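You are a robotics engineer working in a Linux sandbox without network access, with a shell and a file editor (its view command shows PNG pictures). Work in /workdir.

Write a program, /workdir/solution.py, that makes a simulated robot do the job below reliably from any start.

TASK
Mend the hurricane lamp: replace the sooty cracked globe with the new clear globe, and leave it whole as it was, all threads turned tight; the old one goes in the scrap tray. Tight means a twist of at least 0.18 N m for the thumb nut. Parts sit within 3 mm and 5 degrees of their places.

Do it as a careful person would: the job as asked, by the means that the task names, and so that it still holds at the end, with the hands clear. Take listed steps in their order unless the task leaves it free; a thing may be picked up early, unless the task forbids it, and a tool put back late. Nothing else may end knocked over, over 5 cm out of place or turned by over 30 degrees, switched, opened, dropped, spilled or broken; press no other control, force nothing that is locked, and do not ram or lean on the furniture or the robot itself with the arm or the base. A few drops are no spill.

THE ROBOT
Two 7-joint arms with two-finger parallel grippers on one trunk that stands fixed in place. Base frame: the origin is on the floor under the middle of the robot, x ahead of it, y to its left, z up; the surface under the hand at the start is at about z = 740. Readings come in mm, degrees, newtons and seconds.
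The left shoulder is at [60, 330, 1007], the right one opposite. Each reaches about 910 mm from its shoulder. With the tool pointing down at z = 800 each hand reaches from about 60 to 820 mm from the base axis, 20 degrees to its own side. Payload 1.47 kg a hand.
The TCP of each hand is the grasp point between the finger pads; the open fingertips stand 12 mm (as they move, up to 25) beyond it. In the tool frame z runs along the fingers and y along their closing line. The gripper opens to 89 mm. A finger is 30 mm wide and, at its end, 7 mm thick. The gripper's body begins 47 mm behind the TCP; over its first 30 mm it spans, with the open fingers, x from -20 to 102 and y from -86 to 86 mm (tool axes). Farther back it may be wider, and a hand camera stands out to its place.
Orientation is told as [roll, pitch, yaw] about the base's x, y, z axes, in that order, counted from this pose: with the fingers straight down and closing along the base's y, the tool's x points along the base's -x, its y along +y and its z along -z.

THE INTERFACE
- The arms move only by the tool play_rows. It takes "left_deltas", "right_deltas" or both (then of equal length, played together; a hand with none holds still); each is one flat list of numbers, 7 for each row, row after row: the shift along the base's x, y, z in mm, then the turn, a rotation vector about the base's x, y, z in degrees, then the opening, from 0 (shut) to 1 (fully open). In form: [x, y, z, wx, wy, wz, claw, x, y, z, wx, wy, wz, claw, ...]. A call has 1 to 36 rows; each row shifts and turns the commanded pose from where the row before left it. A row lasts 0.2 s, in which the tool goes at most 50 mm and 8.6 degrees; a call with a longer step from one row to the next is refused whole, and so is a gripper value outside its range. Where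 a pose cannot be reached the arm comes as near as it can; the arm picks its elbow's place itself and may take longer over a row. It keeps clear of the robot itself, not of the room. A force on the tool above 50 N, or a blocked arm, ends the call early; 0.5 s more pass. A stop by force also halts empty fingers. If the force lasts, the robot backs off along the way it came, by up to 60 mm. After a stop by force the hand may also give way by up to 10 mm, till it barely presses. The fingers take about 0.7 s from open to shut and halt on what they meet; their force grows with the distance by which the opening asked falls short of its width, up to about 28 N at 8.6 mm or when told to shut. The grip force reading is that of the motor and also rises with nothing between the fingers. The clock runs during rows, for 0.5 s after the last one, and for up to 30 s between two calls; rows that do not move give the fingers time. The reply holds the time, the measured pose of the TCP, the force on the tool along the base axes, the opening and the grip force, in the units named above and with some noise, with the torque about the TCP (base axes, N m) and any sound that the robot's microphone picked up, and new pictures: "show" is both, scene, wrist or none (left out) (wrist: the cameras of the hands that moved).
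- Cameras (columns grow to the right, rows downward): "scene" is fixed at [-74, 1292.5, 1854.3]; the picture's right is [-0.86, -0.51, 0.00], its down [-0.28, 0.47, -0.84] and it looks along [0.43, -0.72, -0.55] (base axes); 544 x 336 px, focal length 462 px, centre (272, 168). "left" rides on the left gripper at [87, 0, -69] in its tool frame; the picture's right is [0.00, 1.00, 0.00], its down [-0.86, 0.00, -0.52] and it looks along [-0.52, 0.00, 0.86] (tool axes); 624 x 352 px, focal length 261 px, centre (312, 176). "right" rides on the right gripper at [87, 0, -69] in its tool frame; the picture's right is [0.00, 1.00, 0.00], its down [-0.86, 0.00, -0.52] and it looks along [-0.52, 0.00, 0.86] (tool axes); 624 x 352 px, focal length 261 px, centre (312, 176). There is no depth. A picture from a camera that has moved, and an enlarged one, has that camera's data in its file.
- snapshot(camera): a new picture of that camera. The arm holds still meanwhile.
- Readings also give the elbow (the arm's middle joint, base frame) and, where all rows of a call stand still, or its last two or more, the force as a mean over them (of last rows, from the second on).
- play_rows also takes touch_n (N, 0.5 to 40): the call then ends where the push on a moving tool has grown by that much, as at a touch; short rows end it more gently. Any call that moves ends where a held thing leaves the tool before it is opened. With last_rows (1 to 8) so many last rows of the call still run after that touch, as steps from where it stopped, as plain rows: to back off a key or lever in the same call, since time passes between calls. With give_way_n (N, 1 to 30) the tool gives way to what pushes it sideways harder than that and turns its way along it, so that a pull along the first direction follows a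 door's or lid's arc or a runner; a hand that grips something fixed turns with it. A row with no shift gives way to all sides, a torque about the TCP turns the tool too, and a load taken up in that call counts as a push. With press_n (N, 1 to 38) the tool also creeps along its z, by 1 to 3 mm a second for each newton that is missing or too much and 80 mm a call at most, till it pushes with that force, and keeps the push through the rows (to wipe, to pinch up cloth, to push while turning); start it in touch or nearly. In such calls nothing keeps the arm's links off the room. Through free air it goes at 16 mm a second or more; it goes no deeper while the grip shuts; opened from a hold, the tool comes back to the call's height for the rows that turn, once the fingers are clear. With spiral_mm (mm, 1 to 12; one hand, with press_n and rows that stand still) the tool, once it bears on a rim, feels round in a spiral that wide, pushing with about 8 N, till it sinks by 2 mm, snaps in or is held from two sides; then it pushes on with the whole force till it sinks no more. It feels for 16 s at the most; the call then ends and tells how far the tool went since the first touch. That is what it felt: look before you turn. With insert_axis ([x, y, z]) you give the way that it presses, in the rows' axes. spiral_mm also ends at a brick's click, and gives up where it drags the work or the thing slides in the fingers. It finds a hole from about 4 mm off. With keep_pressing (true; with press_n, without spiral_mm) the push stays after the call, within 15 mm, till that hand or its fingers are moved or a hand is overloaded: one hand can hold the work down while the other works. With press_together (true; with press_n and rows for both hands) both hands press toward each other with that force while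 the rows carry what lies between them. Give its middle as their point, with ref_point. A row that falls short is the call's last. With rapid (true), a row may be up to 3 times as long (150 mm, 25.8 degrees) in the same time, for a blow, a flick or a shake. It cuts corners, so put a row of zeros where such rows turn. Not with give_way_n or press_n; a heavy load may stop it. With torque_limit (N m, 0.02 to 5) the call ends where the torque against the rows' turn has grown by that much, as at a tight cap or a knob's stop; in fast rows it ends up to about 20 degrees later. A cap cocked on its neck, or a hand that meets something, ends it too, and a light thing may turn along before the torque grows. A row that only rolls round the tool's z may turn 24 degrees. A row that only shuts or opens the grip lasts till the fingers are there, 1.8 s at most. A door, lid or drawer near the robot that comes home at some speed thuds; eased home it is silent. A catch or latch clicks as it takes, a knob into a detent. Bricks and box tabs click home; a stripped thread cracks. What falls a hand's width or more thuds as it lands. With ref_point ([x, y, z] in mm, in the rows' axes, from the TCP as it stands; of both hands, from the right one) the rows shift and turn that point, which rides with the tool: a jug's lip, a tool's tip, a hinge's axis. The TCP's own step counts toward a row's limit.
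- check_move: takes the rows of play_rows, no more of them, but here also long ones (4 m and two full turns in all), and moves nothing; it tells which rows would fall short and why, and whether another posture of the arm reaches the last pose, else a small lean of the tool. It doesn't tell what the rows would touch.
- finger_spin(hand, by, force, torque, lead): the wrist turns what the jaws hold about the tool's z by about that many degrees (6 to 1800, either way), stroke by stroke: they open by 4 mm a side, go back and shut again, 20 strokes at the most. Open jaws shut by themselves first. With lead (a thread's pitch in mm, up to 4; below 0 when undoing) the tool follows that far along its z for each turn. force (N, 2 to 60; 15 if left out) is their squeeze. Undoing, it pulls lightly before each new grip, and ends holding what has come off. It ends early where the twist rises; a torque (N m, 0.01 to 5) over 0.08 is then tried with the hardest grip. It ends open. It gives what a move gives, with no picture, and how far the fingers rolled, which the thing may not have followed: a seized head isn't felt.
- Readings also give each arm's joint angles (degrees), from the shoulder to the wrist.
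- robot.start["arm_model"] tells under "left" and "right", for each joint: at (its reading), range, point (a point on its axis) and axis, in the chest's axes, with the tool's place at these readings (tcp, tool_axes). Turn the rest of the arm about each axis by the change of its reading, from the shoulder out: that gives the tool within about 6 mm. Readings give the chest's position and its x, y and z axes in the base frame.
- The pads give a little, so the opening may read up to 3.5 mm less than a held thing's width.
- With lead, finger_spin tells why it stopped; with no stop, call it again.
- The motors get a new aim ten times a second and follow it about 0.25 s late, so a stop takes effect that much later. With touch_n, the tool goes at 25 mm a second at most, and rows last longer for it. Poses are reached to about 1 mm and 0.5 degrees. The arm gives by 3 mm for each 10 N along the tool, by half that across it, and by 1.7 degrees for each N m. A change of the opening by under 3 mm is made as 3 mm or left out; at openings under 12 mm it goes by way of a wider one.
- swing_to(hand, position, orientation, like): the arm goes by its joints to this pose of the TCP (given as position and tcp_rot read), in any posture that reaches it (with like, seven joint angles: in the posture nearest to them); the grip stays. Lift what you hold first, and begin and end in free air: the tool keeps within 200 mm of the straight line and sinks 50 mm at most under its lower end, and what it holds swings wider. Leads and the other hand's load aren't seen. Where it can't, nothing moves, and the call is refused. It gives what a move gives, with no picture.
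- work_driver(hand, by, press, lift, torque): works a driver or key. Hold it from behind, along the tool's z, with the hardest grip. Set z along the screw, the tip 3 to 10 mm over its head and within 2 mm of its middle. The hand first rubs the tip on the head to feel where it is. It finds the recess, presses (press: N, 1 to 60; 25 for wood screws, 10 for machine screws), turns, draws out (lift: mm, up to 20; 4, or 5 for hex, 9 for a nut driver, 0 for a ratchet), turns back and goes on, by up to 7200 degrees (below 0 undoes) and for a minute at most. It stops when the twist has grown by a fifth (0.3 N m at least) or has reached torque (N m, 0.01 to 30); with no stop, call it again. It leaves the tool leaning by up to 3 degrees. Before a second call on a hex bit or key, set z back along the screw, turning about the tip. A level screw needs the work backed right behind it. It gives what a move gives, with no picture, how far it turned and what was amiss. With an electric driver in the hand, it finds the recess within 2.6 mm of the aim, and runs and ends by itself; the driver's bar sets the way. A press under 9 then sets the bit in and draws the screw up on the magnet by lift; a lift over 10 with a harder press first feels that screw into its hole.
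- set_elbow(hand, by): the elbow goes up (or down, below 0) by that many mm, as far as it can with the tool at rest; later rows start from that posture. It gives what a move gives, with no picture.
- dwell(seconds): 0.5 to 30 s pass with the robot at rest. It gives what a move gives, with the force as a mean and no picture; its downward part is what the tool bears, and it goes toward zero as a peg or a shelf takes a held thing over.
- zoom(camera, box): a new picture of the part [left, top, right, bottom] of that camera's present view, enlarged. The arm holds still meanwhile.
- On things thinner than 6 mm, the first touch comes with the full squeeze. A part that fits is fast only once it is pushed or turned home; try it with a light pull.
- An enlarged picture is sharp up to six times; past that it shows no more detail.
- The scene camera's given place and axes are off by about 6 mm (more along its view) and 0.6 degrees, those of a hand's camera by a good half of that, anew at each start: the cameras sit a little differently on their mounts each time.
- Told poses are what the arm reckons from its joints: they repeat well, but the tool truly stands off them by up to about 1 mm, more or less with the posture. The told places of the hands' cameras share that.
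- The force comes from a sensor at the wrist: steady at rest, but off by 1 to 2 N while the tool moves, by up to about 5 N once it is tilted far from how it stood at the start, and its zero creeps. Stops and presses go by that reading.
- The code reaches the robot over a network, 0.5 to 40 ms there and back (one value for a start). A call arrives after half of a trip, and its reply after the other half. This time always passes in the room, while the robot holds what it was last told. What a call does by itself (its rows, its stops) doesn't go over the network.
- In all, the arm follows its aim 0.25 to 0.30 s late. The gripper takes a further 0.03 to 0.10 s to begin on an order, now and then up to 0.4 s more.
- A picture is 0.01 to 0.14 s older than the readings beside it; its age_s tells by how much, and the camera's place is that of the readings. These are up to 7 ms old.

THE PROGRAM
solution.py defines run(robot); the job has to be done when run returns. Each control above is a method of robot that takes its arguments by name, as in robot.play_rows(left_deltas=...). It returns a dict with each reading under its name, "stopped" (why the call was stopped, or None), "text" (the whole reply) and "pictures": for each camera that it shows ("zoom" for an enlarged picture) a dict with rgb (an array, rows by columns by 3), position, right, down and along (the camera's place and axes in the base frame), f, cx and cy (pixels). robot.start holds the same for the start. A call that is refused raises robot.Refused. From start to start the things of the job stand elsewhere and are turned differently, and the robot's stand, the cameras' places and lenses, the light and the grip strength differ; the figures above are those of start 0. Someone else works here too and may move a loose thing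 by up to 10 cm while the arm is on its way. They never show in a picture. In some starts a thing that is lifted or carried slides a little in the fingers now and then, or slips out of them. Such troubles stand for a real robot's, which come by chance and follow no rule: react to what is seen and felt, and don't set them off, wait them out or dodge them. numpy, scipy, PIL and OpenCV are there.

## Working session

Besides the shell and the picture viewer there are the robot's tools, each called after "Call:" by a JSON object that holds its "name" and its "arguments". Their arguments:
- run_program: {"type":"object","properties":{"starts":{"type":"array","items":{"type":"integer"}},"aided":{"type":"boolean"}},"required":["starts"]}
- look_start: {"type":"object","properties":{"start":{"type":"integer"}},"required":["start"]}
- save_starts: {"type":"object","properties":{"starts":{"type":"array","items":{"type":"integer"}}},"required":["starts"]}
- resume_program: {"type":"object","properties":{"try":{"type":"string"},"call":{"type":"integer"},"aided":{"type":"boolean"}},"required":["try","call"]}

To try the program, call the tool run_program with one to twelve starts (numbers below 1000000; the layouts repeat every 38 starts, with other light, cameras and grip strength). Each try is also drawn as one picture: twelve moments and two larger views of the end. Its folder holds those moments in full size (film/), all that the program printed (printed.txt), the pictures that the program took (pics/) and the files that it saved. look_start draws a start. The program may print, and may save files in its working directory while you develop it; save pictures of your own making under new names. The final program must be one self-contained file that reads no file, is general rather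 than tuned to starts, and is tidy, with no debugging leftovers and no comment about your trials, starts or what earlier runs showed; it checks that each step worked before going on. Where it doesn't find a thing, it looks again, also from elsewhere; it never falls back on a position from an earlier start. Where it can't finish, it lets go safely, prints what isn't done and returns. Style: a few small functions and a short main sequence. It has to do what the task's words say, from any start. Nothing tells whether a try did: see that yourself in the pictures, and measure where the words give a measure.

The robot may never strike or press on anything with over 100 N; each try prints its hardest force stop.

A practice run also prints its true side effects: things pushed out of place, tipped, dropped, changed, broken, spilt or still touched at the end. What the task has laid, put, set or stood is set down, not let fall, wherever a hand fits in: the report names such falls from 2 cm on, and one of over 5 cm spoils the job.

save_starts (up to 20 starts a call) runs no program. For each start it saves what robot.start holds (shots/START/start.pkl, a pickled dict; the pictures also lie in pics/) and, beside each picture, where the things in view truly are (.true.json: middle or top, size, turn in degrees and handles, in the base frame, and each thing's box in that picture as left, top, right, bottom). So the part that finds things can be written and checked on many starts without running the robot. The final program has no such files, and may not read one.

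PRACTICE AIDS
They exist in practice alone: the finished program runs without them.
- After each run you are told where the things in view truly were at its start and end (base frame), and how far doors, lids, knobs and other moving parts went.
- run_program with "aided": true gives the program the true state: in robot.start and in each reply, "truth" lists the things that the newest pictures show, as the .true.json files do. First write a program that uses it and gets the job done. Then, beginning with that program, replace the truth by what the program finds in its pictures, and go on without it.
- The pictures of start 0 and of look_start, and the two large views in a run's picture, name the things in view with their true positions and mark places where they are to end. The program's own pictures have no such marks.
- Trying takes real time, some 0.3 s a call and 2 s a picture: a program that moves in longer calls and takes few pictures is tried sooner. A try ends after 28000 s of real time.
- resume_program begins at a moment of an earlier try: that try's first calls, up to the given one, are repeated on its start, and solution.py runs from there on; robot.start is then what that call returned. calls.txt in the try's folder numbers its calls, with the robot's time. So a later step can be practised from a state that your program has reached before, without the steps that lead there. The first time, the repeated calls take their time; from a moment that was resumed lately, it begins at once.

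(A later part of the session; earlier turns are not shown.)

View /workdir/check_2108.png

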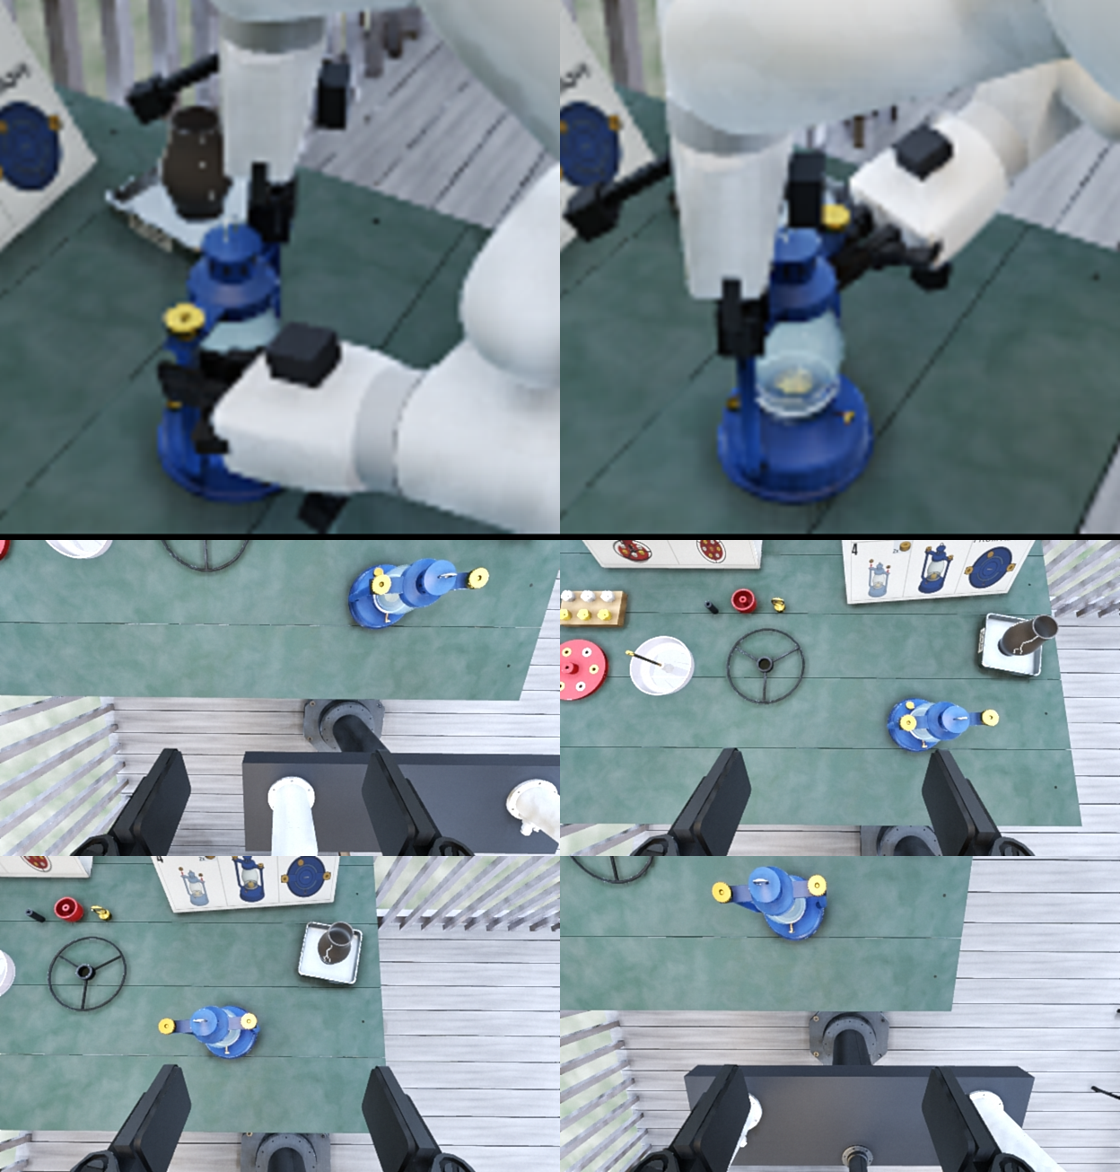

